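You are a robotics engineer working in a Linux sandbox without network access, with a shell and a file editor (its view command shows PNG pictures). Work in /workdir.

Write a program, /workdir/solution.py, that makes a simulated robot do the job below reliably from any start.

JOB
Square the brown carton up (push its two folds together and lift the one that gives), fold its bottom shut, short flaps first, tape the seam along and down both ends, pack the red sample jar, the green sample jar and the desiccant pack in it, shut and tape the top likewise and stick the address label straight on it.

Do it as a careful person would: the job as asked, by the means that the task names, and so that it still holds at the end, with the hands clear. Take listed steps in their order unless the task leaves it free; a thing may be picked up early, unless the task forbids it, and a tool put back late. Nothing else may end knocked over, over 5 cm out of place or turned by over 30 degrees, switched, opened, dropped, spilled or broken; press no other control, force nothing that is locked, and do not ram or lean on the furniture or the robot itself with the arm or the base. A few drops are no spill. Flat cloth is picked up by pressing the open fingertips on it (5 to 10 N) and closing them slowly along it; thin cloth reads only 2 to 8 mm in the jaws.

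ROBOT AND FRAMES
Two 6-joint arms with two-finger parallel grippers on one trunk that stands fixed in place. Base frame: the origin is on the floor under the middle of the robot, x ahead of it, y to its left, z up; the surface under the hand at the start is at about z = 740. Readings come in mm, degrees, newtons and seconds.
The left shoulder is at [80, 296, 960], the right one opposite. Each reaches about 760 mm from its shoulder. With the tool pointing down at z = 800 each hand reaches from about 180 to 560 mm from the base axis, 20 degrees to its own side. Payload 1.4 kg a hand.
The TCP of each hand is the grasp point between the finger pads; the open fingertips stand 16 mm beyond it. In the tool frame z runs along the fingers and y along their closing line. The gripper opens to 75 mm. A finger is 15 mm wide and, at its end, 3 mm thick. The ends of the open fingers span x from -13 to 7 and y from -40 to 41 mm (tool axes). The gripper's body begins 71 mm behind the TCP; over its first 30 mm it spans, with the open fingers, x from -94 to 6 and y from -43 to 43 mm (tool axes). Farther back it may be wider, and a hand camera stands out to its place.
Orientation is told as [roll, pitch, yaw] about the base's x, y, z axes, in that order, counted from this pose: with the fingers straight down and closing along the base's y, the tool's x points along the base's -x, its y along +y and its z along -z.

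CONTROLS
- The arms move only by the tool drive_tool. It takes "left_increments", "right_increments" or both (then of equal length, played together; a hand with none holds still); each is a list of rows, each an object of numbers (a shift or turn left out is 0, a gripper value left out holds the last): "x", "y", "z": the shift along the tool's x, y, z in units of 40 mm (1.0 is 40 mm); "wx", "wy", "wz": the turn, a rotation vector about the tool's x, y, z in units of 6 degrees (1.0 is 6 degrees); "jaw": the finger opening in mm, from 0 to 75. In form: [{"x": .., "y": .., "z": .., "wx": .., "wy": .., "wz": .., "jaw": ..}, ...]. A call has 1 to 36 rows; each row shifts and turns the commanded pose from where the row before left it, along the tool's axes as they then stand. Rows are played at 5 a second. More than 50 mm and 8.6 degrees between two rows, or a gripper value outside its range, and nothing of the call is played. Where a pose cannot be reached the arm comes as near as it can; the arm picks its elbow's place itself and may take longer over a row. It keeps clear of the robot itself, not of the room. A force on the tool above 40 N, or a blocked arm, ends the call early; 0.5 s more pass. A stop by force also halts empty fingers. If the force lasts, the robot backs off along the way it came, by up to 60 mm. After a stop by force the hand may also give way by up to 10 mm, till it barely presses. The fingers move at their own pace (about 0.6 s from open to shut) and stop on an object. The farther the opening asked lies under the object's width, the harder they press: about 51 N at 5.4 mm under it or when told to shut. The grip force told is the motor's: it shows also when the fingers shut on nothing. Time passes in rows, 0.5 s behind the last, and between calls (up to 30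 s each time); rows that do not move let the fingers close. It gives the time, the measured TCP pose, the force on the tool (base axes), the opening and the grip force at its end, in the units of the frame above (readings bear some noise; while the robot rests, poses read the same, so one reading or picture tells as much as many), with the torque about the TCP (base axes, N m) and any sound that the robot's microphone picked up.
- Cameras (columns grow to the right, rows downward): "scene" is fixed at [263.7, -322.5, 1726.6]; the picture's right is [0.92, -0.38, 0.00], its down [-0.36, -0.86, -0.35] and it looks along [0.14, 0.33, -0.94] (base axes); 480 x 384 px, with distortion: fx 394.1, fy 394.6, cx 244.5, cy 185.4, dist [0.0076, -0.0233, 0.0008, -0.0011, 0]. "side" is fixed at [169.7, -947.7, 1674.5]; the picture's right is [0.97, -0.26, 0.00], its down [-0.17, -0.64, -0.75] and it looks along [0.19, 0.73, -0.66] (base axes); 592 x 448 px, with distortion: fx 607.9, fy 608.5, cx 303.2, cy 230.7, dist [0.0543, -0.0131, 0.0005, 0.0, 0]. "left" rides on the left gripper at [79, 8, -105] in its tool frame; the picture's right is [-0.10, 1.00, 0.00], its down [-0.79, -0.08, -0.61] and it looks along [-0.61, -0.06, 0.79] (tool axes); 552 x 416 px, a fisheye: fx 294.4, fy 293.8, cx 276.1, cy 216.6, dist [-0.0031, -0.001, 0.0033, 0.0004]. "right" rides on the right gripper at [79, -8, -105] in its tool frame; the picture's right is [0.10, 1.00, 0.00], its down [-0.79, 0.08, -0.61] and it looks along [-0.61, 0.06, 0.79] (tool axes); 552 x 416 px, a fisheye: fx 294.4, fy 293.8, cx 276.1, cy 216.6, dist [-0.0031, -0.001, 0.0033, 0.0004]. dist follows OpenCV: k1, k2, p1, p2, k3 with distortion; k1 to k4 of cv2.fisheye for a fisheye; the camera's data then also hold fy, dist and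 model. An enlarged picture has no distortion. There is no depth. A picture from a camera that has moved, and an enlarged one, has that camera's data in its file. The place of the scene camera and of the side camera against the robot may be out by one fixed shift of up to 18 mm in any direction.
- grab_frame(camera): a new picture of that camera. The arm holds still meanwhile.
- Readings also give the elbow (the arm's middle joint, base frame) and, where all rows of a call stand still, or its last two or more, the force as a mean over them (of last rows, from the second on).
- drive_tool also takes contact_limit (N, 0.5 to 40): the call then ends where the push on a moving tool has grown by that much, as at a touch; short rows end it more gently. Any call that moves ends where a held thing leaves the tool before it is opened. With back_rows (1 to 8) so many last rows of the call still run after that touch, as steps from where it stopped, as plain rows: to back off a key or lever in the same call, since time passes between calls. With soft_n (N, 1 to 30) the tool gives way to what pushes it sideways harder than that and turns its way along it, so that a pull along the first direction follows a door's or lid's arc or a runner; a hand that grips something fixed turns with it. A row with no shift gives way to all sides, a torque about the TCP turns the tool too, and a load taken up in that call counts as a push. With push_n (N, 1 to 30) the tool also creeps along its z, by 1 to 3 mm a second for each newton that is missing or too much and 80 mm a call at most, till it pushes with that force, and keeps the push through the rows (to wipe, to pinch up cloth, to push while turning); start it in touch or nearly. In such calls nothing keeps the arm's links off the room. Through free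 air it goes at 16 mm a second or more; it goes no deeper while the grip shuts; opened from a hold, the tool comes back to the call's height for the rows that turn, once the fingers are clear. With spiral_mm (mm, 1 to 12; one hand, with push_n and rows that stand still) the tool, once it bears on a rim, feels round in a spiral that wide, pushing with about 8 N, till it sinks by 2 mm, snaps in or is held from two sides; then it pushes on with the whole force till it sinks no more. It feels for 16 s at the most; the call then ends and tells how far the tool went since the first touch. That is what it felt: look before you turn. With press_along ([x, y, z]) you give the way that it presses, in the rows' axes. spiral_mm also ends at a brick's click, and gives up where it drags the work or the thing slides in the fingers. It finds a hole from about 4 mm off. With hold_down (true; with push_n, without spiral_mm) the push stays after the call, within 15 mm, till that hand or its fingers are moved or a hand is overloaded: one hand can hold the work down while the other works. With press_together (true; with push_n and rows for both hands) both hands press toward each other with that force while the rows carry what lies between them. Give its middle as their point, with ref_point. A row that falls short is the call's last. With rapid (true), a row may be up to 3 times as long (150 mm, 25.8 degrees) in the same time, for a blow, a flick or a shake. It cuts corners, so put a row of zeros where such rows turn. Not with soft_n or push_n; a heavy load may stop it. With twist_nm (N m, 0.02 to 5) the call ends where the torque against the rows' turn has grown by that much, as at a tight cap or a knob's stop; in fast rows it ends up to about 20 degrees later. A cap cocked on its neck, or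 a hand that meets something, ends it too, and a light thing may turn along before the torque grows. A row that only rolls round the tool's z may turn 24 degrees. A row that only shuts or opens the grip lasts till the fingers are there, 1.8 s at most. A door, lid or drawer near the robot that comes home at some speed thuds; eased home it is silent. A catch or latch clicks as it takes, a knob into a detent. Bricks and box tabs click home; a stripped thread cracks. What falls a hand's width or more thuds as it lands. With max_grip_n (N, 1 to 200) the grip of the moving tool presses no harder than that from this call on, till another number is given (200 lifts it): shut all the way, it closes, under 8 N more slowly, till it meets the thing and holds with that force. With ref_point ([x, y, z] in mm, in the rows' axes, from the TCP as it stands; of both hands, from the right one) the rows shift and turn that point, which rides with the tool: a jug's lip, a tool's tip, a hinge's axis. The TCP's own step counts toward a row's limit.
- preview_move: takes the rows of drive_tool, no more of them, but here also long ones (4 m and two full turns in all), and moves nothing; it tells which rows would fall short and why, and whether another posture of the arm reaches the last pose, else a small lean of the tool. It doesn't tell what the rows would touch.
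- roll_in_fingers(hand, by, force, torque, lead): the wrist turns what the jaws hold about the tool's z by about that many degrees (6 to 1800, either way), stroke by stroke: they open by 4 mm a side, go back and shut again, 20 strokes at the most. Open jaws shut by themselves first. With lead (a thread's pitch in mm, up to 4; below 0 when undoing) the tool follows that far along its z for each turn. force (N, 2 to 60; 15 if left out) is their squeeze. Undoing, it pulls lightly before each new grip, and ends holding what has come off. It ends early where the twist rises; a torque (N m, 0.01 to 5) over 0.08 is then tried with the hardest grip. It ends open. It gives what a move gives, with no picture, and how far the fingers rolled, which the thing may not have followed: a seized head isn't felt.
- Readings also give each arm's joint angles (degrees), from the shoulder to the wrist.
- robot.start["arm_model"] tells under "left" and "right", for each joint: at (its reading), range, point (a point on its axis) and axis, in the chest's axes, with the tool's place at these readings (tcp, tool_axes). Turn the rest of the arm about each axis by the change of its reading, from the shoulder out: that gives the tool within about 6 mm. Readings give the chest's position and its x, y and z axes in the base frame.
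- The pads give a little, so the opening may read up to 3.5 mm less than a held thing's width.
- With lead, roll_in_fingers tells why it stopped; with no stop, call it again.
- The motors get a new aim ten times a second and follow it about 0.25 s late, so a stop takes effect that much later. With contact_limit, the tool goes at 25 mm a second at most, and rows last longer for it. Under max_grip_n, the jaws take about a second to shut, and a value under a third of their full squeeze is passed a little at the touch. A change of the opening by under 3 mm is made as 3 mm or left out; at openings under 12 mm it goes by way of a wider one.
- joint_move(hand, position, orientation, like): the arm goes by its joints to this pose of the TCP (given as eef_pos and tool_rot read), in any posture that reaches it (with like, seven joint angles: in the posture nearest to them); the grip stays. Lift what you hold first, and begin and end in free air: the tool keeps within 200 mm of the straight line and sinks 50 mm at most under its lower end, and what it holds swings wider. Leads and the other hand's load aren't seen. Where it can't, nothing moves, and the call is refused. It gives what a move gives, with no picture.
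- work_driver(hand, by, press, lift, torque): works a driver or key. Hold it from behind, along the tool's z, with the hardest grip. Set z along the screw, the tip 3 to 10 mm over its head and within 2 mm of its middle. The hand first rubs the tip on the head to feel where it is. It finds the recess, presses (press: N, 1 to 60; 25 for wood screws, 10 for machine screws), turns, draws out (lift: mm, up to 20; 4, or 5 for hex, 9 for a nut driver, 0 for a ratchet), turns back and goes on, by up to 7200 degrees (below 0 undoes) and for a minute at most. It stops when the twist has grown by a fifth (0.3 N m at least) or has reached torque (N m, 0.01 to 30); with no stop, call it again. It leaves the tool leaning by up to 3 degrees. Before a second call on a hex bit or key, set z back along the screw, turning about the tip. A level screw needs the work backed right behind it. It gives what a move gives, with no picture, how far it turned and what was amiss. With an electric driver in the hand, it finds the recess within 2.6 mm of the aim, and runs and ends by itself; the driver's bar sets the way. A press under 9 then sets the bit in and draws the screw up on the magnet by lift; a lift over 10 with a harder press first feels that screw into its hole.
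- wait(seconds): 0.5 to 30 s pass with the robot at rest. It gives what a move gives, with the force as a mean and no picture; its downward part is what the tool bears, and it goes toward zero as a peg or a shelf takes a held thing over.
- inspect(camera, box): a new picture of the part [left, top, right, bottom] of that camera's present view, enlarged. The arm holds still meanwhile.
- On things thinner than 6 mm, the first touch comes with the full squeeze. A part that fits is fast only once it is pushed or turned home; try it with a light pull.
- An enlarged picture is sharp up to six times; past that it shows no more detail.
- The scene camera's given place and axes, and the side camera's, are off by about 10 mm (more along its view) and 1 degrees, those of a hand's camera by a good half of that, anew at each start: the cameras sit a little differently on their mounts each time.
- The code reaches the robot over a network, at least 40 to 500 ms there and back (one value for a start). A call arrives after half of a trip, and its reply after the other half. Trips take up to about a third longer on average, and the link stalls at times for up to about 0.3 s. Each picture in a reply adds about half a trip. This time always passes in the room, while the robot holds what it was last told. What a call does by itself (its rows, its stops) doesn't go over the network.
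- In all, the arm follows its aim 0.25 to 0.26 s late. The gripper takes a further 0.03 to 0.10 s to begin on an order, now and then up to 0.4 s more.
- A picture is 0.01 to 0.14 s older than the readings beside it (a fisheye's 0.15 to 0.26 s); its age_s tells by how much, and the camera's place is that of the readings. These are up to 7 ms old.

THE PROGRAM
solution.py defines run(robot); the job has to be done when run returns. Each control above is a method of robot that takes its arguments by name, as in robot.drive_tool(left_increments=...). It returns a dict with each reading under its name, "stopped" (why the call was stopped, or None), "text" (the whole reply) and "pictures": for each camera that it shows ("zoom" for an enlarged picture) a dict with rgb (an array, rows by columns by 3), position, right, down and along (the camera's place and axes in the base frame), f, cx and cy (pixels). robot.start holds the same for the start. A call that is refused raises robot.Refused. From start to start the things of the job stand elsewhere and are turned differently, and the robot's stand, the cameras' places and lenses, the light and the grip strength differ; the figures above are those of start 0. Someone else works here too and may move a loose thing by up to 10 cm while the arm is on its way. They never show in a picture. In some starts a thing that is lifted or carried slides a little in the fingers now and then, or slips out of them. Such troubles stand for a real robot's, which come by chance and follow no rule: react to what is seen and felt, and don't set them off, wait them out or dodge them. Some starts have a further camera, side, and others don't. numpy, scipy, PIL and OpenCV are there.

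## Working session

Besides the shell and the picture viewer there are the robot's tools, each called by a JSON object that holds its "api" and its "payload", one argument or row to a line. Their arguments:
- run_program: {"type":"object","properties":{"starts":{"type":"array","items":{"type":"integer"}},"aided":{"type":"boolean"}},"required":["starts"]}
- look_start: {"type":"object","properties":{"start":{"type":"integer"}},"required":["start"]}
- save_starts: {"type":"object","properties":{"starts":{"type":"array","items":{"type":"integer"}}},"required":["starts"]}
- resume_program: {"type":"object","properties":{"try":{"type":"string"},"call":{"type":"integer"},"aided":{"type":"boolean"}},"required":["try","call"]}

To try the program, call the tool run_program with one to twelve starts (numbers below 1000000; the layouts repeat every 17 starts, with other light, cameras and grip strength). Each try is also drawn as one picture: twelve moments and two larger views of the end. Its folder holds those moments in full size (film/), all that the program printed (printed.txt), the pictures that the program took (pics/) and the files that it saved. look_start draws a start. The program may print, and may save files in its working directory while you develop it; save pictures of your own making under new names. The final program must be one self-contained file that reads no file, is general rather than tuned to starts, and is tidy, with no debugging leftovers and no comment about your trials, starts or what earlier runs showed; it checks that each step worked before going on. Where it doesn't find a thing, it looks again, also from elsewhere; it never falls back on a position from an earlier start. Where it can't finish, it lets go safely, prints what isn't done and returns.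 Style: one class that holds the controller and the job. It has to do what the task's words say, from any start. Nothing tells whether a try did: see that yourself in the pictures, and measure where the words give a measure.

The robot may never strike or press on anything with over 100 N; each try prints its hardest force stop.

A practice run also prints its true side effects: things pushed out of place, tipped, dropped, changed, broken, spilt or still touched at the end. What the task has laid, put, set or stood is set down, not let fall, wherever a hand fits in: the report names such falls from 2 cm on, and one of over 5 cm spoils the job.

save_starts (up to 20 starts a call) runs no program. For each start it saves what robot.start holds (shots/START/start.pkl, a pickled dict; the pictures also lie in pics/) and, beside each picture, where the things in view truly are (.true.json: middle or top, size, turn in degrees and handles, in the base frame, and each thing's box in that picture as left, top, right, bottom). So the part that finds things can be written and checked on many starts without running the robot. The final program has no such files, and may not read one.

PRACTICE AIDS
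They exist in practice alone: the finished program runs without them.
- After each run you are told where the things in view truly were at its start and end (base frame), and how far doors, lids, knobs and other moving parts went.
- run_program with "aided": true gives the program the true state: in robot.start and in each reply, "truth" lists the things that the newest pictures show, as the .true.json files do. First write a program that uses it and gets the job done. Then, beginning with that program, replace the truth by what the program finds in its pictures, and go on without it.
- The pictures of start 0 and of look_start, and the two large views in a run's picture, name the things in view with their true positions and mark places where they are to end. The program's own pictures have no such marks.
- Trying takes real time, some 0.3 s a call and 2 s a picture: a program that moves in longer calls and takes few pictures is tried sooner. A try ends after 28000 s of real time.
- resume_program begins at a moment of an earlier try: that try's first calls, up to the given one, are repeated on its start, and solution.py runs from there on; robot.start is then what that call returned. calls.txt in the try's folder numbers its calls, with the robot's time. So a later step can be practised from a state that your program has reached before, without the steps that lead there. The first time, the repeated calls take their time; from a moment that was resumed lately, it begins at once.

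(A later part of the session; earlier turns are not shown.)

```bash
cd /workdir; cat src/a_head.py src/b_arm.py
```

```text
"""Erect, pack, tape and label a carton with two soft-jointed arms.

Lengths are in mm, angles in degrees, forces in N, all in the base frame.  A waypoint is
(position, axes, wrench): where the tool is to stand and what it is to exert there.  The joints
are springs, so a wrench is made by commanding them past the waypoint.  A set of boxes is
(centres, axes, half sizes).
"""
import warnings
from collections import Counter
from contextlib import suppress
from functools import partial
from itertools import combinations, product

import cv2
import numpy as np
from scipy.ndimage import map_coordinates
from scipy.sparse.csgraph import dijkstra
from scipy.spatial.distance import cdist
from scipy.spatial.transform import Rotation

LEFT, RIGHT = HANDS = ('left', 'right')
LYING, INVERTED, ON_END, UPRIGHT = 'lying', 'inverted', 'on end', 'upright'
HINGE = {INVERTED: 181.5, ON_END: 150, UPRIGHT: 104.4}
GOODS = 'red', 'green', 'pack'
TAPING = -35
SLOTS = {'red': (TAPING, 72, 45), 'green': (TAPING, 15, 10), 'pack': (90, 62, 30)}
OTHER = {LEFT: RIGHT, RIGHT: LEFT}
SIDE = {LEFT: 1, RIGHT: -1}
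SHOULDER = {hand: np.array([60, 300. * SIDE[hand], 960]) for hand in HANDS}
JOINT_LOW = np.array([-148., -88, 2, -88, 2, -118])
JOINT_HIGH = np.array([173., 118, 175, 88, 178, 118])
STIFFNESS = np.array([80., 80, 80, 10, 10, 10])
FLEX = .085
SAG = np.array([0, 2.5, -1, 5.5, 1.5, 0]) / 1000
DOWN = np.diag([-1., 1, -1])
EX, EY, EZ = np.eye(3)
TIP, OUTER = np.array([-3., 0, 16]), np.array([-3., -37.5, 16])
PARKED = {LEFT: np.array([-25., -4, 106, 66, 34, -79]), RIGHT: np.array([-33., -39, 104, 70, 36, 61])}
LOOKOUT = np.array([-32., 42, 49, 71, 32, -101])
BALL = 42
STAND = (np.array([(35., 0, 660), (-55, 0, 1000), (-55, 0, 1600)]), np.array([np.eye(3)] * 3),
         np.array([(125., 450, 200), (35, 35, 400), (130, 170, 250)]))
TABLE = 740.
CARD = 3.4
LENS = np.array([79., 0, -105])
CORNERS = np.array(list(product((-1, 1), repeat=3)))


def require(condition, otherwise):
    if not condition:
        raise RuntimeError(otherwise)


def vec(*values):
    return np.array(values, float)


def cs(angle):
    return np.cos(np.radians(angle)), np.sin(np.radians(angle))


def rx(angle):
    c, s = cs(angle)
    return np.array([[1, 0, 0], [0, c, -s], [0, s, c]])


def ry(angle):
    c, s = cs(angle)
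    return np.array([[c, 0, s], [0, 1, 0], [-s, 0, c]])


def rz(angle):
    c, s = cs(angle)
    return np.array([[c, -s, 0], [s, c, 0], [0, 0, 1]])


def turned(rotvec):
    return Rotation.from_rotvec(np.radians(rotvec)).as_matrix()


def rotvec(axes):
    return np.degrees(Rotation.from_matrix(axes).as_rotvec())


def norm(v):
    return np.linalg.norm(v, axis=-1)


def wrap(angle, period=360):
    return (angle + period / 2) % period - period / 2


def aim(heading, pitch, roll=0):
    """Tool axes that point along a heading, pitched up from straight down."""
    return rz(heading) @ ry(-pitch) @ DOWN @ rz(roll)


def way(point, axes, force=(0, 0, 0), at=TIP, torque=(0, 0, 0)):
    """Waypoint that puts the tool's point `at` on `point` and exerts `force` there."""
    arm = axes @ at
    return point - arm, axes, np.r_[force, np.cross(arm / 1000, force) + torque]


def spot(place, point):
    """A point given in the frame of a place (x, y, heading) on the table."""
    return vec(*place[:2], TABLE) + np.asarray(point) @ rz(place[2]).T


def moved(place, x, y, turn=0):
    return vec(*spot(place, (x, y, 0))[:2], place[2] + turn)


def local(place, point, axes, force=(0, 0, 0), at=TIP, torque=(0, 0, 0)):
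    """A waypoint given in the frame of a place."""
    turn = rz(place[2])
    return way(spot(place, point), turn @ axes, turn @ force, at, turn @ torque)


def shifted(waypoint, shift):
    return (waypoint[0] + shift, *waypoint[1:])


def both(*moments):
    """Each hand's path from a series of moments, which give each hand a waypoint."""
    return {hand: [moment[hand] for moment in moments] for hand in moments[0]}


def box(centre, heading, half):
    return vec(centre), rz(heading)[None], vec(half)


def joined(sets):
    return tuple(map(np.concatenate, zip(*sets)))


def corners(boxes):
    return boxes[0][:, None] + (CORNERS * boxes[2][:, None]) @ boxes[1].transpose(0, 2, 1)


def drum(x, y, radius, low, high):
    return np.array([(x + radius * cs(a)[0], y + radius * cs(a)[1], z) for a in range(0, 360, 12) for z in (low, high)])


def forward(hand, q):
    """Tool position and axes, and the joints' places and axes."""
    g = -SIDE[hand]
    base = rz(g * q[0])
    shoulder = SHOULDER[hand] + base[:, 0] * 20
    elbow = shoulder + base @ ry(q[1]) @ (0, 0, 264)
    wrist = elbow + base @ ry(q[1] + q[2]) @ (-60, 0, 245)
    bent = base @ ry(q[1] + q[2] + q[3])
    neck = wrist + bent[:, 2] * 74
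    axes = bent @ rx(g * (q[4] - 90)) @ rz(g * q[5])
    places = np.array([SHOULDER[hand], shoulder, elbow, wrist, neck, neck])
    pins = np.array([g * EZ, base[:, 1], base[:, 1], base[:, 1], g * bent[:, 0], g * axes[:, 2]])
    return neck + axes @ (44, 0, 166.3), axes, places, pins


def inverse(hand, position, axes):
    """Joint angles for a tool pose, and how many mm of reach are left."""
    g = -SIDE[hand]
    neck = position - axes @ (44, 0, 166.3) - SHOULDER[hand]
    heading = np.degrees(np.arctan2(neck[1], neck[0]))
    local = rz(-heading) @ axes
    pitch = (np.degrees(np.arctan2(local[0, 2], local[2, 2])) + 60) % 360 - 60
    sway = -np.degrees(np.arcsin(np.clip(local[1, 2], -1, 1)))
    rest = (ry(pitch) @ rx(sway)).T @ local
    out, up = np.hypot(*neck[:2]) - 20 - 74 * cs(pitch)[1], neck[2] - 74 * cs(pitch)[0]
    span, fore = np.hypot(out, up), np.hypot(245, 60)
    bend = np.arccos(np.clip((span ** 2 - 264 ** 2 - fore ** 2) / (2 * 264 * fore), -1, 1))
    lift = np.degrees(np.arctan2(out, up) - np.arctan2(fore * np.sin(bend), 264 + fore * np.cos(bend)))
    elbow = np.degrees(bend + np.arctan2(60, 245))
    roll = np.degrees(np.arctan2(rest[1, 0], rest[0, 0]))
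    return vec(g * heading, lift, elbow, pitch - lift - elbow, 90 + g * sway, g * roll), 264 + fore - span


def yielding(hand, q, wrench=np.zeros(6)):
    """Degrees by which the links sag under the hand's weight, and by which the joints give under a wrench."""
    position, axes, places, pins = forward(hand, q)
    levers = np.cross(pins, position - places)
    sag = -SAG * (levers - np.cross(pins, axes @ (36, 0, 100)))[:, 2]
    return sag, np.degrees((levers @ wrench[:3] / 1000 + pins @ wrench[3:]) / STIFFNESS) * (1 + FLEX)


def panels(centre, axes, shear, flaps):
    """The carton's twelve boards.  Its x runs along the seam and its z along the tube;
    flaps[end][wall] counts the walls at -y, +x, +y, -x, and end 1 is at +z."""
    slant = vec(-cs(shear)[0], cs(shear)[1], 0) * 80
    corners = [-115 * EX - slant, 115 * EX - slant, 115 * EX + slant, -115 * EX + slant]
    boards = []
    for k in range(4):
        a, b = corners[k], corners[(k + 1) % 4]
        length, middle, rise = norm(b - a), (a + b) / 2, (50.5, 47)[k % 2]
        along = (b - a) / length
        out = vec(along[1], -along[0], 0)
        boards.append((middle + out * CARD / 2, np.c_[along, out, EZ], (length / 2, CARD / 2, rise)))
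        for end, z in enumerate((-EZ, EZ)):
            c, s = cs(flaps[end][k])
            free, face = z * c - out * s, out * c + z * s
            boards.append((middle + z * rise + free * 40 + face * CARD / 2, np.c_[along, face, free],
                           (length / 2 - 3, CARD / 2, 40)))
    centres, frames, halves = map(np.array, zip(*boards))
    return centre + centres @ axes.T, axes @ frames, halves


def distance(points, boxes):
    """Signed distance from each point to the nearest box."""
    over = abs((points[None] - boxes[0][:, None]) @ boxes[1]) - boxes[2][:, None]
    return (norm(np.maximum(over, 0)) + np.minimum(over.max(2), 0)).min(0)


def off_line(points, a, b):
    """Least distance of the points from a line segment."""
    share = np.clip((points - a) @ (b - a) / ((b - a) @ (b - a)), 0, 1)
    return norm(points - a - share[:, None] * (b - a)).min()


def cast(boxes, eye, rays):
    """How many ray lengths from the eye each ray meets its first box, and which."""
    origin = np.einsum('bi,bij->bj', eye - boxes[0], boxes[1])[:, None]
    local = rays @ boxes[1] + 1e-12
    a, b = (-boxes[2][:, None] - origin) / local, (boxes[2][:, None] - origin) / local
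    enter, leave = np.minimum(a, b).max(2), np.maximum(a, b).min(2)
    hits = np.where((enter <= leave) & (enter > 0), enter, np.inf)
    return hits.min(0), hits.argmin(0)


def project(camera, points):
    local = (points - camera['position']) @ camera['axes']
    k = camera.get('dist', np.zeros(5))
    if camera.get('model') == 'fisheye':
        radius = np.maximum(norm(local[..., :2]), 1e-9)
        t = np.arctan2(radius, local[..., 2])
        flat = local[..., :2] * (t * np.polyval([*k[::-1], 1], t * t) / radius)[..., None]
    else:
        flat = np.clip(local[..., :2] / np.maximum(local[..., 2:], 1), -1.5, 1.5)
        x, y = flat[..., 0], flat[..., 1]
        r2 = x * x + y * y
        skew = np.stack([2 * k[2] * x * y + k[3] * (r2 + 2 * x * x), k[2] * (r2 + 2 * y * y) + 2 * k[3] * x * y], -1)
        flat = flat * np.polyval([k[4], k[1], k[0], 1], r2)[..., None] + skew
    return flat * (camera['f'], camera.get('fy', camera['f'])) + (camera['cx'], camera['cy'])


def sample(image, pixels):
    return map_coordinates(image, [pixels[..., 1], pixels[..., 0]], order=1, cval=np.nan)


def ramp(value, low, high):
    return np.clip((value - low) / (high - low), 0, 1)


def climb(score, x, steps, rounds=5):
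    """Pattern search for the highest score."""
    x = vec(*x)
    best = score(x)
    for level in range(rounds):
        for _ in range(8):
            before = best
            for step in np.diag(steps) / 2 ** level:
                for trial in (x + step, x - step):
                    value = score(trial)
                    if value > best:
                        x, best = trial, value
                        break
            if best == before:
                break
    return x, best


ROLLER, BALANCE = vec(235.5, -32.5, 0), vec(115, 10, 0)
FORWARD = [(np.zeros(3), ry(-pitch) @ DOWN) for pitch in (25, 40)]
REVERSED = 35 * EX, rz(180) @ ry(22) @ DOWN
GUN = np.r_[drum(128, 26.5, 54, -29, 29), drum(235.5, -32.5, 12, -29, 29)[::5],
            [(x, y, z) for x, y in ((-60, 0), (100, -30), (160, -40), (200, -45), (225, -5)) for z in (-20, 20)]]
ROLL = [(hue, drum(128, 26.5, radius, z, z)) for hue, radius, z in (('orange', 53, 53), ('dark', 37, 54), ('blue', 35.2, 54.5))]
SOLIDS = {'red': [('red', drum(0, 0, 25, 0, 40))], 'green': [('green', drum(0, 0, 25, 0, 40))],
          'gun': [('blue', CORNERS * (62, 11, 14) + (3, -2, 29)), *ROLL]}
class Packer:
    """The arm controller, the vision and the job."""

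    def __init__(self, robot):
        self.robot = robot
        self.reading = robot.start
        self.given = {name: {k: v for k, v in picture.items() if k != 'rgb'} | {'size': picture['rgb'].shape[1::-1]}
                      for name, picture in robot.start['pictures'].items()}
        self.offset = {hand: np.zeros(6) for hand in HANDS}
        self.base = {hand: (SHOULDER[hand], np.eye(3)) for hand in HANDS}
        self.mount = {name: np.zeros(6) for name in (*HANDS, 'scene')}
        self.jaw = {hand: robot.start[hand + '_grip_width'] for hand in HANDS}
        self.load = {hand: np.zeros((0, 3)) for hand in HANDS}
        self.things = {'anything': box((500, 0, TABLE), 0, (400, 700, 80)),
                       'wall': box((400, 700, 1000), 0, (600, 130, 600))}
        self.place, self.held, self.grasp, self.gun_home = {}, None, None, None
        self.stance, self.carton, self.rival = LYING, None, None
        self.near_edge, self.stations = None, {}
        self.strength, self.packed, self.stroked, self.taped, self.labelled = 25, [], False, set(), None
        self.tries = Counter()
        self.cameras, self.clouds = [], {}
        self.random = np.random.default_rng(0)
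        self.command, self.target = {}, {}
        self.resync()

    # ---- readings and motion

    def joints(self, hand):
        return np.delete(vec(*self.reading[hand + '_joint angles']), 2)

    def pose(self, hand, q=None):
        """Where the tool truly stands at these joint readings, or now."""
        if q is None:
            q = self.joints(hand) + FLEX * (self.joints(hand) - self.command[hand])
        q = q + self.offset[hand]
        position, axes = forward(hand, q + yielding(hand, q)[0])[:2]
        origin, tilt = self.base[hand]
        return origin + tilt @ (position - SHOULDER[hand]), tilt @ axes

    def point(self, hand, at=TIP):
        position, axes = self.pose(hand)
        return position + axes @ at

    def width(self, hand):
        return self.reading[hand + '_grip_width']

    def miss(self, hand):
        """How far the fingertips are from their waypoint."""
        return norm(self.point(hand) - self.target[hand][0] - self.target[hand][1] @ TIP)

    def resync(self):
        """After a stop the commanded pose of both hands is the measured one."""
        for hand in HANDS:
            self.command[hand] = self.joints(hand)
            self.target[hand] = (*self.pose(hand), np.zeros(6))

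    def solve(self, hand, waypoint):
        """Joint command for a waypoint, and its margin to the arm's limits."""
        position, axes, wrench = waypoint
        origin, tilt = self.base[hand]
        q, spare = inverse(hand, SHOULDER[hand] + (position - origin) @ tilt, tilt.T @ axes)
        sag, give = yielding(hand, q, wrench)
        q = q - sag - self.offset[hand]
        both = np.array([q, q + give])
        return q + give, min((both - JOINT_LOW).min(), (JOINT_HIGH - both).min(), both[:, 2].min() - 20, spare)

    def drive(self, **arguments):
        self.reading = self.robot.drive_tool(**arguments)
        if self.reading['stopped'] or 'out of reach' in self.reading['text']:
            self.resync()
            raise RuntimeError(self.reading['stopped'] or 'a move fell short')

    def play(self, paths, jaw=None):
        """Play equally long lists of joint commands."""
        jaw = jaw if isinstance(jaw, dict) else dict.fromkeys(paths, jaw)
        for first in range(0, len(next(iter(paths.values()))), 36):
            arguments = {}
            for hand, path in paths.items():
                poses = [forward(hand, q)[:2] for q in (self.command[hand], *path[first:first + 36])]
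                rows = [dict(zip(('x', 'y', 'z', 'wx', 'wy', 'wz'),
                                 np.r_[(b[0] - a[0]) @ a[1] / 40, rotvec(a[1].T @ b[1]) / 6].tolist()))
                        for a, b in zip(poses, poses[1:])]
                if jaw.get(hand) is not None:
                    self.jaw[hand] = rows[0]['jaw'] = float(jaw[hand])
                arguments[hand + '_increments'] = rows
                self.command[hand] = path[first:first + 36][-1]
            self.drive(**arguments)

    @staticmethod
    def rows_between(hand, q0, q1, step, turn):
        a, b = forward(hand, q0), forward(hand, q1)
        return max(norm(b[0] - a[0]) / step, norm(rotvec(a[1].T @ b[1])) / turn)

    def move(self, paths, step=15, turn=6, hold=0, jaw=None):
        """Take the hands together through their waypoints along straight lines."""
        paths = {hand: path if isinstance(path, list) else [path] for hand, path in paths.items()}
        commands = {hand: [] for hand in paths}
        for leg in zip(*paths.values()):
            ends = {hand: (self.target[hand], end) for hand, end in zip(paths, leg)}
            count = 1 + int(max(max(norm(b[0] - a[0]) / step, norm(rotvec(a[1].T @ b[1])) / turn,
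                                    self.rows_between(hand, self.solve(hand, a)[0], self.solve(hand, b)[0], 2 * step, 6))
                                for hand, (a, b) in ends.items()))
            for hand, (a, b) in ends.items():
                swing = rotvec(a[1].T @ b[1])
                for f in np.arange(1, count + 1) / count:
                    q, margin = self.solve(hand, (a[0] + (b[0] - a[0]) * f, a[1] @ turned(swing * f),
                                                  a[2] + (b[2] - a[2]) * f))
                    if margin < 0:
                        self.resync_targets()
                        raise RuntimeError(f'the {hand} hand cannot reach {b[0].round()}')
                    commands[hand].append(q)
                self.target[hand] = b
        self.play({hand: path + path[-1:] * hold for hand, path in commands.items()}, jaw)

    def resync_targets(self):
        for hand in HANDS:
            self.target[hand] = (*self.pose(hand, self.command[hand]), np.zeros(6))

    def nudge(self, hand, shift, **options):
        """Move by a shift, and stop pushing."""
        self.move({hand: (self.target[hand][0] + shift, self.target[hand][1], np.zeros(6))}, **options)

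    def grip(self, hand, opening, **options):
        self.jaw[hand] = opening
        self.drive(**{hand + '_increments': [{'jaw': float(opening)}] * 2}, **options)

    def release(self, hand, opening):
        self.grip(hand, opening, max_grip_n=200)
        self.load[hand], self.held = np.zeros((0, 3)), None

    def pinch_card(self, hand):
        self.grip(hand, 0)
        require(1.5 < self.width(hand) < 8, 'the flap is not in the fingers')

    # ---- clearance and routes

    def cloud(self, opening):
        """Points on the hand's surface, in the tool frame."""
        opening = 5 * round(opening / 5)
        if opening not in self.clouds:
            points = []
            for z in (16, 6, -6, -18, -32, -45, -58):
                heel = np.interp(-z, [-16, 8, 27, 38, 45], [-8, -33, -57, -79, -100])
                half = opening / 2 + np.interp(-z, [-16, 4, 25, 60], [3, 7, 25, 25])
                points += [(x, y, z) for x in np.linspace(heel, 2, 2 + int(-heel / 22))
                           for y in {half, -half, opening / 2, -opening / 2}]
            points += [(x, y, z) for x in np.linspace(-94, 6, 6) for y in np.linspace(-48, 48, 5) for z in (-71, -101)]
            points += [(33 * cs(a)[0] - 44, 33 * cs(a)[1], z) for z in (-120, -145, -170) for a in range(0, 360, 45)]
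            points += [(x, y, z) for x in (65, 95) for y in (-22, 22) for z in (-95, -125)]
            points += [(79 - 100 * f, 0, -115 - 20 * f) for f in np.linspace(0, 1, 6)]
            self.clouds[opening] = np.array(points)
        return self.clouds[opening]

    def body(self, hand, waypoint=None, q=None, opening=None):
        """Points on the hand, on its load and along the arm, and the hand's clearance to its own arm."""
        if q is None:
            q = self.joints(hand) if waypoint is None else self.solve(hand, (*waypoint[:2], np.zeros(6)))[0]
        position, axes = self.pose(hand, q)
        places = forward(hand, q + self.offset[hand])[2]
        cloud, load = (position + points @ axes.T
                       for points in (self.cloud(self.jaw[hand] if opening is None else opening), self.load[hand]))
        arm = [places[k] + (places[k + 1] - places[k]) * i / n for k, n in ((1, 5), (2, 6), (3, 2)) for i in range(n)]
        points = np.r_[cloud, load]
        own = min(off_line(points, places[0] - 100 * EZ, places[0]) - 65, off_line(points, *places[1:3]) - 45)
        return cloud, load, np.array([*arm, places[4]]), own

    @staticmethod
    def apart(a, b):
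        """Clearance between two bodies, less the margins that the robot itself insists on."""
        parts = product(zip(a, (7, -5, 66)), zip(b, (7, -5, 66)))
        return min(cdist(u, v).min(initial=np.inf) - r - s for (u, r), (v, s) in parts)

    @staticmethod
    def gaps(body, things):
        """Clearance of a body to the table, to the robot itself and to each thing."""
        points, radii = np.r_[body[:3]], np.repeat([0, 0, BALL], [len(part) for part in body[:3]])
        gaps = [(distance(points, thing) - radii).min() for thing in (STAND, *things)]
        return vec((points[:, 2] - radii).min() - TABLE, min(body[3], gaps[0]), *gaps[1:])

    def route(self, hand, goal, margin):
        """Joint waypoints of a free path, or None; near its ends it may be as tight as they are."""
        other = joined(self.body(OTHER[hand], q=q)[:3] for q in (None, self.command[OTHER[hand]]))
        start, weight = self.command[hand], vec(8, 8, 6, 4, 3, 2)

        def length(a, b):
            return norm((b - a) * weight)

        def gaps(q):
            body = self.body(hand, q=q)
            return np.r_[self.gaps(body, self.things.values()), self.apart(body, other)]

        def free(q):
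            lengths = length(q, vec(start, goal))
            if lengths.min() > 25 and ((q < JOINT_LOW + 2).any() or (q > JOINT_HIGH - 2).any() or q[2] < 20):
                return False
            return (gaps(q) >= np.minimum(margin, (ends - 3 + .1 * lengths[:, None]).min(0))).all()

        def clear(a, b):
            count = int(length(a, b) / 20) + 1
            return all(free(a + (b - a) * (i + 1) / count) for i in self.random.permutation(count))

        def shortened(path):
            skip = next(k for k in range(len(path) - 1, 0, -1) if k == 1 or clear(path[0], path[k]))
            return [path[0], path[-1]] if skip == len(path) - 1 else [path[0], *shortened(path[skip:])]

        ends = np.array([gaps(start), gaps(goal)])
        if clear(start, goal):
            return [start, goal]
        trees, found = ([[start]], [[goal]]), []
        for k in range(1200):
            spread = self.random.uniform(15, 75 + k / 6) / weight
            lure = start + (goal - start) * self.random.random() + self.random.normal(size=6) * spread
            branch = min(trees[k % 2], key=lambda path: length(path[-1], lure))
            q = branch[-1] + (lure - branch[-1]) * min(1, self.random.uniform(40, 400) / length(branch[-1], lure))
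            if free(q) and clear(branch[-1], q):
                trees[k % 2].append([*branch, q])
                other_end = min(trees[1 - k % 2], key=lambda path: length(path[-1], q))
                if clear(q, other_end[-1]):
                    found.append(shortened([*branch, q, *other_end[::-1]][::1 - k % 2 * 2]))
            if len(found) > 5 or found and k > 150:
                return min(found, key=lambda path: sum(map(length, path, path[1:])))

    def transit(self, hand, waypoint, jaw=None, step=40):
        """Go through free air to a waypoint."""
        goal, margin = self.solve(hand, waypoint)
        if margin < 0:
            raise RuntimeError(f'the {hand} hand cannot reach {waypoint[0].round()}')
        if jaw is not None:
            self.jaw[hand] = max(jaw, self.jaw[hand])
        path, commands = self.route(hand, goal, 25) or self.route(hand, goal, 14) or self.route(hand, goal, 6), []
        require(path, f'no free way for the {hand} hand')
        for a, b in zip(path, path[1:]):
            probe = np.linspace(a, b, 13)
            count = 1 + int(12 * max(self.rows_between(hand, u, v, step, 8) for u, v in zip(probe, probe[1:])))
            commands += [*np.linspace(a, b, count + 1)[1:], b]
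        self.target[hand] = waypoint
        self.play({hand: commands}, jaw)

    def room(self, paths, without=('carton',), opening=None, enough=-np.inf):
        """The least reach margin, in degrees, or half clearance along the hands' waypoints."""
        least = min(self.solve(hand, waypoint)[1] for hand, path in paths.items() for waypoint in path)
        things = [boxes for name, boxes in self.things.items() if name not in without]
        idle = [self.body(hand, q=PARKED[hand], opening=75) for hand in HANDS if hand not in paths]
        for moment in zip(*paths.values()):
            if least < enough:
                break
            bodies = [self.body(hand, waypoint, opening=opening) for hand, waypoint in zip(paths, moment)]
            for body in bodies:
                gaps = self.gaps(body, things)
                least = min(least, gaps[1:].min() / 2, gaps[0] + 18)
            least = min(least, self.apart(*bodies, *idle) / 2 - 15 * len(idle))
        return least

    def best(self, options, plan, good=8, least=0, **settings):
        """The first of the options whose plan has room enough, else the one with the most, else None."""
        best = None
        for option in options:
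            room = self.room(plan(option), enough=least, **settings)
            if room > least:
                best, least = option, room
            if least >= good:
                break
        return best

    def choose(self, options, plan, **settings):
        option = self.best(options, plan, **settings)
        require(option is not None, 'no posture fits')
        return option

    def park(self, *hands):
        """Take the hands aside, to where their cameras watch the carton."""
        for hand in hands or sorted(HANDS, key=lambda hand: -self.point(hand)[2]):
            if norm(self.command[hand] - PARKED[hand]) > 1:
                self.transit(hand, (*self.pose(hand, PARKED[hand]), np.zeros(6)))

    def approach(self, waypoints, jaw):
        """Bring the hands up to the carton, and make sure that it is still in its place."""
        for hand, waypoint in waypoints.items():
            self.transit(hand, waypoint, jaw[hand] if isinstance(jaw, dict) else jaw)
        self.glance(*waypoints)

    def anchor(self, hand):
        """Make the robot's own commanded pose equal to ours."""
        position, axes = forward(hand, self.command[hand])[:2]
        angles = Rotation.from_matrix(axes @ DOWN).as_euler('xyz', degrees=True)
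        self.reading = self.robot.joint_move(hand=hand, position=position.tolist(), orientation=angles.tolist(),
                                             like=np.insert(self.command[hand], 2, 0).tolist())
```

```bash
cd /workdir; cat src/c_see.py
```

```text
    # ---- cameras

    def shoot(self, name, centre=None, radius=0):
        """A new picture as log brightness and two log colour ratios; enlarged about a point if given."""
        if centre is None:
            reply = self.robot.grab_frame(camera=name)
        else:
            camera = self.view(self.given[name] | {'name': name})
            middle, size = project(camera, centre), vec(*camera['size'])
            half = np.minimum(radius * camera['f'] / norm(centre - camera['position']) * size / size[1], size / 2)
            middle = np.clip(middle, half, size - half)
            reply = self.robot.inspect(camera=name, box=np.r_[middle - half, middle + half].round().astype(int).tolist())
        picture = reply['pictures'][name if centre is None else 'zoom']
        return self.develop(picture, name, self.joints(name) if name in HANDS else None)

    @staticmethod
    def develop(picture, name, joints):
        red, green, blue = np.log(cv2.GaussianBlur(picture['rgb'].astype(np.float32), (0, 0), .7) + 4).transpose(2, 0, 1)
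        light, warm, green = (red + green + blue) / 3, red - blue, green - (red + blue) / 2
        grey = (abs(warm) < .3) & (abs(green) < .2) & (light > np.percentile(light, 40))
        light, warm, green = (image - np.median(image[grey]) for image in (light, warm, green))
        hues = {'card': ramp(warm, .25, .45) * ramp(warm, 1.05, .85) * ramp(green, -.2, -.1),
                'orange': ramp(warm, .85, 1.1) * ramp(green, -.25, -.1),
                'red': ramp(warm, .5, .8) * ramp(green, -.15, -.3),
                'green': ramp(green, .15, .3),
                'blue': ramp(warm, -.3, -.55) * ramp(light, -1.4, -1.1),
                'dark': ramp(light, -1.1, -1.4),
                'bare': ramp(abs(warm), .45, .25) * ramp(abs(green), .25, .15) * ramp(light, -.85, -.6)}
        evidence = [image - hues['bare'] * (.1 if hue in GOODS else 1) for hue, image in hues.items()]
        return picture | {'name': name, 'joints': joints, 'light': light, 'warm': warm, 'hues': hues,
                          'evidence': np.array(evidence, np.float32)}

    def view(self, picture):
        """The picture with its camera where the calibration says that it truly is."""
        name, position = picture['name'], vec(*picture['position'])
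        axes = np.c_[picture['right'], picture['down'], picture['along']]
        if name in HANDS:
            read, true = forward(name, picture['joints']), self.pose(name, picture['joints'])
            turn = true[1] @ read[1].T
            position, axes = true[0] + turn @ (position - read[0]), turn @ axes
        mount = self.mount[name]
        return picture | {'position': position + axes @ mount[:3], 'axes': axes @ turned(mount[3:])}

    @staticmethod
    def rim(boxes, spacing):
        """Points along the boards' long edges: board, place and direction in the board's frame."""
        index, places, directions = [], [], []
        for i, half in enumerate(boxes[2]):
            for axis in (0, 2):
                count = int(2 * half[axis] / spacing)
                for face, end in ((1, 1), (1, -1), (-1, 1), (-1, -1)):
                    place = np.full((count, 3), float(end))
                    place[:, axis], place[:, 1] = (np.arange(count) + .5) / count * 2 - 1, face
                    index.append(np.full(count, i))
                    places.append(place * half)
                    directions.append(np.tile(np.eye(3)[axis], (count, 1)))
        return map(np.concatenate, (index, places, directions))

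    @staticmethod
    def spots(boxes, index, places):
        return boxes[0][index] + np.einsum('nij,nj->ni', boxes[1][index], places)

    def outline(self, camera, boxes, spacing=10):
        """Points of the boards' silhouette, their pixels and their outward normals."""
        index, places, directions = self.rim(boxes, spacing)
        points = self.spots(boxes, index, places)
        directions = np.einsum('nij,nj->ni', boxes[1][index], directions)
        rays = points - camera['position']
        out = np.cross(rays / norm(rays)[:, None], directions)
        keep = (norm(out) > .25) & (rays @ camera['axes'][:, 2] > .3 * norm(rays))
        out *= (np.sign((out * (points - boxes[0][index])).sum(1)) / np.maximum(norm(out), 1e-6))[:, None]
        for beyond in (.3, 4):
            keep &= np.isinf(cast(boxes, camera['position'], rays + out * beyond)[0])
        pixels = project(camera, points)
        normals = (project(camera, points + directions) - pixels)[:, ::-1] * (1, -1)
        normals *= (np.sign((normals * (project(camera, points + out) - pixels)).sum(1)) / (norm(normals) + 1e-9))[:, None]
        return index[keep], places[keep], pixels[keep], normals[keep]

    @staticmethod
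    def border(camera, pixels, normals, reach):
        """How far along each normal card gives way to grey; nan where it does not."""
        t = np.arange(-reach - 5, reach + 5.1, .5)
        lines = pixels[:, None] + normals[:, None] * t[:, None]
        warm, light = sample(camera['warm'], lines), sample(camera['light'], lines)
        inside = warm[(warm > .35) & (warm < 1)]
        if len(inside) < 20:
            return np.full(len(pixels), np.nan)
        warm = warm / np.median(inside)
        lit = light > np.nanpercentile(light[:, -6:], 70) - .85
        k = np.arange(9, len(t) - 10)
        edge = ((warm[:, k] > .5) & (warm[:, k + 1] <= .5) & (abs(warm[:, k - 8] - 1.1) < .45) & (warm[:, k + 9] < .33)
                & lit[:, k + 6] & lit[:, k + 9])
        i, j = np.arange(len(pixels)), k[np.where(edge, abs(t[k]), np.inf).argmin(1)]
        return np.where(edge.any(1), t[j] + .5 * (warm[i, j] - .5) / (warm[i, j] - warm[i, j + 1] + 1e-9), np.nan)

    def track(self, scene, prior, sigma, reaches=(30, 16, 8, 4, 3)):
        """Fit x so that the silhouettes of scene(x), a list of (camera, boxes), lie on the pictures'
        edges.  Returns x and for each picture the share of its silhouette that agrees."""
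        x, sigma = vec(*prior), vec(*sigma)

        def misses(x):
            return [((project(camera, self.spots(boxes, index, places)) - pixels) * normals).sum(1)
                    for (camera, boxes), (index, places, pixels, normals) in zip(scene(x), matches)]

        for reach in reaches:
            matches, counts = [], []
            for camera, boxes in scene(x):
                index, places, pixels, normals = self.outline(camera, boxes)
                shift = self.border(camera, pixels, normals, reach)
                found = np.isfinite(shift)
                matches.append([a[found] for a in (index, places, pixels + normals * shift[:, None], normals)])
                counts.append(max(len(found), 1))
            miss = np.concatenate(misses(x))
            slope = np.array([np.concatenate(misses(x + .01 * e)) - miss for e in np.diag(sigma)]).T / .01
            change = np.zeros(len(x))
            for scale in np.geomspace(reach, max(reach / 5, .8), 6):
                weight = (1 + ((miss + slope @ change) / scale) ** 2) ** -2 / max(scale, 1.5) ** 2
                change = -np.linalg.solve(slope.T @ (slope * weight[:, None]) + np.eye(len(x)),
                                          slope.T @ (weight * miss) + (x - prior) / sigma)
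            x = x + change * sigma
        return x, vec(*[(abs(miss) < 2).sum() / count for miss, count in zip(misses(x), counts)])

    @staticmethod
    def overlap(camera, solids):
        """How many pixels of their own hue, less those of bare table, some convex solids cover.
        Each solid is (hue, corner points)."""
        canvas = np.zeros(camera['light'].shape, np.uint8)
        for hue, points in sorted(solids, key=lambda solid: -norm(solid[1].mean(0) - camera['position'])):
            hull = cv2.convexHull((project(camera, points) * 16).astype(np.int32))
            cv2.fillConvexPoly(canvas, hull, 1 + list(camera['hues']).index(hue), shift=4)
        return sum(cv2.sumElems(cv2.copyTo(camera['evidence'][k], (canvas == k + 1).view(np.uint8)))[0]
                   for k, hue in enumerate(camera['hues']) if hue in dict(solids))

    @staticmethod
    def overhead(camera, centre, half, height, scale):
        """The picture's hues redrawn on a level plane, with x down the rows and y along the columns."""
        x, y = (centre[k] + scale * np.arange(-int(half[k] / scale), int(half[k] / scale) + 1) for k in (0, 1))
        points = np.stack(np.broadcast_arrays(x[:, None], y[None], height), -1)
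        pixels = project(camera, points)
        light, warm = sample(camera['light'], pixels), sample(camera['warm'], pixels)
        grey = (abs(warm) < .15) & (light > -.7)
        light = light - (np.median(light[grey]) if grey.any() else 0)
        hues = {name: sample(image, pixels) for name, image in camera['hues'].items()}
        hues['white'] = ramp(light, .08, .22) * ramp(abs(warm), .4, .25)
        hues['grey'] = ramp(light, -.45, -.7) * ramp(warm, .4, .25)
        return points, {name: np.nan_to_num(image).astype(np.float32) for name, image in hues.items()}

    def match(self, camera, centre, half, height, parts, headings, scale=1.5, without=()):
        """Best place and heading of a flat template, and its score of at most 1.  Each part is
        (colour, weight, x, y, half length, half width); a half width of None makes a disc."""
        points, colours = self.overhead(camera, centre, half, height, scale)
        for boxes in without:
            hidden = np.isfinite(cast(boxes, camera['position'], points.reshape(-1, 3) - camera['position'])[0])
            colours = {name: image * ~hidden.reshape(image.shape) for name, image in colours.items()}
        size = int(max(np.hypot(abs(p[2]) + p[4], abs(p[3]) + (p[5] or p[4])) for p in parts) / scale) + 1
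        u, v = np.mgrid[-size:size + 1, -size:size + 1] * scale

        def score(heading):
            c, s = cs(heading)
            kernels = {part[0]: 0 for part in parts}
            for colour, weight, x, y, length, width in parts:
                a, b = c * u + s * v - x, c * v - s * u - y
                depth = length - np.hypot(a, b) if width is None else np.minimum(length - abs(a), width - abs(b))
                kernels[colour] += weight * ramp(depth, -scale / 2, scale / 2).astype(np.float32)
            total = sum(cv2.filter2D(colours[name], -1, kernel, borderType=cv2.BORDER_CONSTANT)
                        for name, kernel in kernels.items())
            total = cv2.GaussianBlur(total, (0, 0), 1.5) / sum(np.maximum(k, 0).sum() for k in kernels.values())
            return total.max(), heading, points[np.unravel_index(total.argmax(), total.shape)][:2]

        best = max(map(score, headings), key=lambda result: result[0])
        if len(headings) > 1:
            step = headings[1] - headings[0]
            best = max(map(score, best[1] + step * np.linspace(-.8, .8, 9)), key=lambda result: result[0])
        return vec(*best[2], best[1]), best[0]

    # ---- finding things

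    def boards(self, state):
        """The carton at (x, y, heading, shear, four flap angles).  Lying, it rests on its front wall with
        its top toward the heading, and the flaps are the bottom's; standing, the seam runs along the
        heading, and the flaps are the upper ones."""
        x, y, heading, shear, *flaps = (*state, 2, 0, 0, 0, 0) if len(state) == 3 else state
        if self.stance == LYING:
            centre, axes = vec(x, y, TABLE + CARD + 80 * cs(shear)[1]), rz(heading) @ np.c_[EY, EZ, EX]
            return panels(centre, axes, shear, (flaps, [0] * 4))
        if self.stance == ON_END:
            return panels(vec(x, y, TABLE + 118.4), rz(heading) @ ry(90), shear, ([0] * 4, [90] * 4))
        under = [90 * (self.stance == UPRIGHT)] * 4
        return panels(vec(x, y, TABLE + HINGE[self.stance] - 50.5), rz(heading), shear, (under, flaps))

    def cover(self, cameras, state):
        solids = [('card', points) for points in corners(self.boards(state))]
        return sum(self.overlap(camera, solids) for camera in cameras)

    def hunt(self, cameras, state):
        """The state with the place that fits best, should the carton have been shifted."""
        def score(place):
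            stray = norm((place - state[:3]) * (1, 1, 2))
            return self.cover(cameras, np.r_[place, state[3:]]) * (1 - .02 * stray / (stray + 50))

        fits = [climb(score, state[:3] + (0, 0, turn), (40, 40, 16), 4) for turn in (0, 50, -50)]
        return np.r_[max(fits, key=lambda fit: fit[1])[0], state[3:]]

    def shut(self):
        return (self.carton[4:] == 90).all()

    def expect(self, place=None, shear=None, flaps=None):
        """Change what is believed of the carton."""
        for part, value in ((slice(0, 3), place), (3, shear), (slice(4, 8), flaps)):
            if value is not None:
                self.carton[part] = value
        self.things['carton'] = self.boards(self.carton)

    def contrast(self, cameras, state, k):
        """How well the free edge of one flap lies on edges in the pictures."""
        boards = self.boards(state)
        centre, axes, half = (part[3 * k + 2 - (self.stance == LYING)] for part in boards)
        points = centre + (np.c_[np.linspace(-.92, .92, 24), np.zeros(24), np.ones(24)] * half) @ axes.T
        total = 0
        for camera in cameras:
            rays = points - camera['position']
            out = np.cross(rays, axes[:, 0])
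            out *= (np.sign(out @ axes[:, 2]) / norm(out))[:, None]
            pixels = project(camera, points + out * vec(-5, -3, 0, 3, 5)[:, None, None])
            light, warm = sample(camera['light'], pixels), sample(camera['warm'], pixels)
            step = sum(abs(image[:2].mean(0) - image[3:].mean(0)) for image in (light, warm / 2))
            flutes = abs(np.gradient(light[2])) - abs(np.gradient(light[0])) / 2 - abs(np.gradient(light[4])) / 2
            value = (np.minimum(step, .3) + np.clip(2 * flutes, 0, .3)) * ramp(warm[:3].max(0), .2, .4)
            seen = (cast(boards, camera['position'], rays)[0] > 1 - 7 / norm(rays)) & np.isfinite(value)
            total += np.where(seen, value, .1).mean()
        return total

    def fit_flaps(self, cameras, state, angles):
        """The state with each flap at the angle that fits the pictures best."""
        for k in (0, 2, 1, 3):
            trials = np.tile(state, (len(angles), 1))
            trials[:, 4 + k] = angles
            state = max(trials, key=lambda x: self.contrast(cameras, x, k) - abs(x - state).sum() / 600)
        return state

    def measure(self, cameras):
        """Fit the carton's stance, place, shear and flaps to some pictures."""
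        guesses = []
        for self.stance, state in filter(None, (self.rival, (self.stance, self.carton))):
            state = self.hunt(cameras[:1], state)
            guesses.append((self.cover(cameras, state), self.stance, state))
        _, self.stance, self.carton = max(guesses, key=lambda guess: guess[0])
        self.rival = next((guess[1:] for guess in guesses if guess[2] is not self.carton), None)
        flaps = self.carton[4:]
        body = climb(lambda x: self.cover(cameras, np.r_[x, flaps]), self.carton[:4], (12, 12, 6, 24), 4)[0]

        def scene(x):
            boards = self.boards(x[:8])
            return [(camera | {'axes': camera['axes'] @ turned([*slip, 0])}, boards)
                    for camera, slip in zip(cameras, x[8:].reshape(3, 2))]

        x, sigma = np.r_[body, flaps], [8, 8, 4, 5] + [.01 if self.shut() else 3] * 4 + [.03, .03] + [.15] * 4
        for reaches in ((10, 6, 3), (5, 3)):
            x = self.track(scene, np.r_[x[:8], np.zeros(6)], sigma, reaches)[0]
            if self.stance != LYING and not self.shut():
                x[:8] = self.fit_flaps([camera for camera, boards in scene(x)], x[:8], np.arange(-20, 121, 2.5))
        x, shares = self.track(scene, x, sigma, (3,))
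        require(shares.max() > .4 and shares.mean() > .3, 'the carton is not seen as expected')
        self.expect(x[:3], x[3], flaps if self.shut() else x[4:8])
        self.rival = None

    def locate(self):
        """Look at the carton with the scene camera and both hands."""
        self.park()
        pictures = [self.shoot('scene', spot(self.carton, (0, 0, 80)), 310), *map(self.shoot, HANDS)]
        self.cameras = [self.view(picture) for picture in pictures]
        self.measure(self.cameras)

    def glance(self, *hands):
        """Make sure, from the waiting hands, that the carton has not been moved."""
        cameras = [self.view(self.shoot(hand)) for hand in hands]
        found = self.hunt(cameras, self.carton)
        if norm((found - self.carton)[:3] * (1, 1, 2)) > 19 and self.cover(cameras, found) > 1.04 * self.cover(cameras, self.carton):
            self.expect(found[:3])
            raise RuntimeError('the carton has been moved')

    def search_flat(self, camera):
        """Rough place of the flat carton; its two slots tell which way round it lies."""
        parts = [('card', 2, 0, 0, 130, 195), ('card', -1, 0, 0, 150, 215)]
        place, score = self.match(camera, (480, -150), (380, 480), TABLE + 8, parts, range(-90, 90, 5), 4)
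        if score < .5:
            raise RuntimeError('the flat carton is not in view')
        place = self.track(lambda x: [(camera, self.boards(x))], place, (20, 20, 5), (12, 6, 3))[0]

        def slot(side):
            lines = np.array([[(x, 35 * side + y, 0) for y in (-12, 0, 12)] for x in (-120, -100, -80, 80, 100, 120)])
            light = sample(camera['light'], project(camera, vec(*place[:2], TABLE + 8) + lines @ rz(place[2]).T))
            return np.nanmean(light @ (1, -2, 1))

        return vec(*place[:2], wrap(place[2] + 180 * (slot(-1) > slot(1))))

    def vantage_points(self, hand, place, count):
        """Widely differing postures from which a hand's camera sees the flat carton."""
        centre, found = vec(*place[:2], TABLE), []
        other = self.body(OTHER[hand])
        corners = centre + np.array([(x, y, 0) for x in (-130, 130) for y in (-195, 195)]) @ rz(place[2]).T
        for _ in range(20000):
            heading, pitch, roll, away, nod = self.random.uniform((0, 0, 0, 330, 5), (360, 55, 360, 470, 18))
            lens = aim(heading, pitch, roll)
            eye = centre - lens[:, 2] * away
            lens = lens @ ry(-nod)
            seen = (corners - eye) @ lens
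            if (abs(np.degrees(np.arctan2(seen[:, :2], seen[:, 2:]))) > (38, 48)).any():
                continue
            waypoint = way(eye, lens @ ry(37.7), at=LENS)
            q, margin = self.solve(hand, waypoint)
            if margin > 8:
                body = self.body(hand, q=q, opening=0)
                if min(*self.gaps(body, self.things.values()), self.apart(body, other)) > 40:
                    found.append((q, waypoint))
            if len(found) == 150:
                break
        chosen = found[:1]
        while len(chosen) < count:
            chosen.append(max(found, key=lambda a: min(norm(a[0] - b[0]) for b in chosen)))
        return [waypoint for q, waypoint in sorted(chosen, key=lambda a: a[0][5])]

    def adjust(self, pictures, place):
        """Fit joint offsets, camera mounts and the flat carton's place to the pictures."""
        def scene(x):
            self.offset = {LEFT: x[3:9], RIGHT: x[9:15]}
            self.mount = {LEFT: x[15:21], RIGHT: x[21:27], 'scene': x[27:33]}
            self.base = {hand: (SHOULDER[hand] + x[33:36] * SIDE[hand] + x[36] * EZ, turned([*x[37:], 0]))
                         for hand in HANDS}
            boxes = self.boards(x[:3])
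            return [(self.view(picture), boxes) for picture in pictures]

        sigma = [30, 30, 3] + [1, 1, 1, 3, 3, 3] * 2 + [4, 4, 5, .5, .5, .5] * 2 + [14, 14, 18, 1, 1, 1, 4, 2, 2, 6, .5, 1]
        x, shares = self.track(scene, np.r_[place, np.zeros(36)], sigma, (60, 45, 30, 16, 8, 4, 3, 3))
        scene(x)
        self.resync_targets()
        return x[:3], shares

    def note_placard(self, flat):
        """The placard leans back somewhere behind the flat carton."""
        foot = vec(max(655, flat[0] + 190), -105, TABLE)
        self.things['placard'] = (foot + ry(25) @ (100, 0, 170))[None], ry(25)[None], vec((100, 300, 200))

    @staticmethod
    def find_edge(cameras):
        """How far ahead of the robot the table begins."""
        points = np.stack(np.broadcast_arrays(np.arange(150, 460, 4)[:, None], np.arange(-500, 300, 10), TABLE), -1)
        light, bare = np.array([[sample(image, project(camera, points)) for image in (camera['light'], camera['hues']['bare'])]
                                for camera in cameras]).swapaxes(0, 1)
        steps = np.minimum(abs(light[:, 2:-1] - light[:, :-3]), .15) * bare[:, 3:]
        return points[1 + np.nanmean(steps, (0, 2)).argmax(), 0, 0]

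    def calibrate(self):
        """Find the readings' and the cameras' errors with the flat carton as the target."""
        for hand in (RIGHT, LEFT):
            self.park(hand)
            self.anchor(hand)
        for _ in range(3):
            place = self.search_flat(self.view(self.shoot('scene')))
            self.note_placard(place)
            pictures = []
            for hand in HANDS:
                for waypoint in self.vantage_points(hand, place, 7):
                    self.transit(hand, waypoint, jaw=0, step=45)
                    pictures.append(self.shoot(hand))
                self.park(hand)
                pictures.append(self.shoot(hand))
            pictures.append(self.shoot('scene', vec(*place[:2], TABLE), 290))
            place, shares = self.adjust(pictures, place)
            if np.sort(shares)[2] > .4 and shares[-1] > .5:
                self.carton = np.r_[place, 2, np.zeros(4)]
                self.near_edge = self.find_edge(map(self.view, pictures))
                return
        raise RuntimeError('the cameras could not be calibrated')

    def find(self, name, camera, near=None):
        """Place (x, y, heading) of a jar, the desiccant pack, the label or the tape gun, or None."""
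        jar = TABLE + 30, [(name, 1.5, 0, 0, 25, None), (name, -.5, 0, 0, 40, None)], [0], .45
        height, parts, headings, least = {
            'red': jar, 'green': jar,
            'pack': (TABLE + 22, [('white', 2, 0, 0, 45, 24), ('white', -1, 0, 0, 57, 36)], range(0, 180, 6), .45),
            'label': (TABLE + 75, [('white', 2, 0, 0, 57, 38), ('white', -1, 0, 0, 69, 50),
                                   ('grey', .5, 26, 0, 60, 59), ('grey', -.5, 0, 0, 57, 38)], range(-60, 60, 4), .45),
            'gun': (TABLE + 50, [('blue', 3, 2, 0, 62, 11), ('blue', 1, 129.5, 26.5, 33, None),
                                 ('orange', .5, 129.5, 26.5, 54, None), ('orange', -.5, 129.5, 26.5, 33, None)],
                    range(-60, 100, 4), .5)}[name]
        centre, half = ((480, -530), (330, 260)) if name == 'gun' else ((500, 130), (320, 330))
        if near is not None:
            centre, half = near[:2], (300, 300) if name == 'gun' else (170, 170)
        without = [self.things[key] for key in ('feeder', 'placard') if name == 'pack' and key in self.things]
        place, score = self.match(camera, centre, half, height, parts, headings, without=without)
        if score < least:
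            return None
        if name in SOLIDS:
            steps = (8, 8, 4 * (name == 'gun'))
            place = climb(lambda x: self.overlap(camera, [(hue, spot(x, p)) for hue, p in SOLIDS[name]]), place, steps)[0]
        return place

    @staticmethod
    def bounds(name, place):
        parts = {'label': [(26, 0, 59, 60, 37), (-45, 0, 14, 38, 38)], 'pack': [(0, 0, 45, 24, 12)],
                 'gun': [(94, -15, 155, 31, 30), (129.5, 26.5, 38, 54, 30), (129.5, 26.5, 54, 38, 30)]}
        return joined(box(spot(place, (x, y, half[2])), place[2], half)
                      for x, y, *half in parts.get(name, [(0, 0, 24, 24, 20)]))

    def note(self, name, place):
        """Remember where a thing is, also as an obstacle."""
        self.place[name] = place
        self.things['feeder' if name == 'label' else name] = self.bounds(name, place)

    def look_from_above(self, hand, point, height=290):
        """A picture from a hand's camera above a point on the table."""
        outward = np.degrees(np.arctan2(*(point - SHOULDER[hand])[1::-1]))
        options = [way(vec(*point[:2], TABLE + height) - rz(outward) @ (back, 0, 0), aim(outward, pitch), at=LENS)
                   for pitch, back in ((-15, 30), (-8, 70), (0, 110), (10, 160), (20, 220), (25, 280), (30, 340))]
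        self.transit(hand, self.choose(options, lambda option: {hand: [option]}, without=(), opening=75), jaw=75)
        return self.view(self.shoot(hand))

    def survey(self):
        """Find the label, the goods and the gun, from the scene camera and else from the hands."""
        missing = ['label', 'red', 'green', 'pack', 'gun']
        looks = [(None, None), (RIGHT, (480, -520)), (LEFT, (470, 170)), (LEFT, (400, 270)), (LEFT, (520, 60)),
                 (RIGHT, (400, -560)), (RIGHT, (550, -460))]
        for hand, point in looks:
            wanted = [name for name in missing if (name == 'gun') == (hand == RIGHT)]
            if wanted:
                camera = self.look_from_above(hand, vec(*point, TABLE), 350) if hand else self.view(self.shoot('scene', vec(490, 140, TABLE), 330))
                for name in wanted:
                    place = self.find(name, camera) if name != 'pack' or 'label' not in missing else None
                    if place is not None:
                        self.note(name, place)
                        missing.remove(name)
        if missing:
            raise RuntimeError('not found: ' + ', '.join(missing))
        self.surveyed()

    def surveyed(self):
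        del self.things['anything']
        self.expect()
        self.choose_stations()
```

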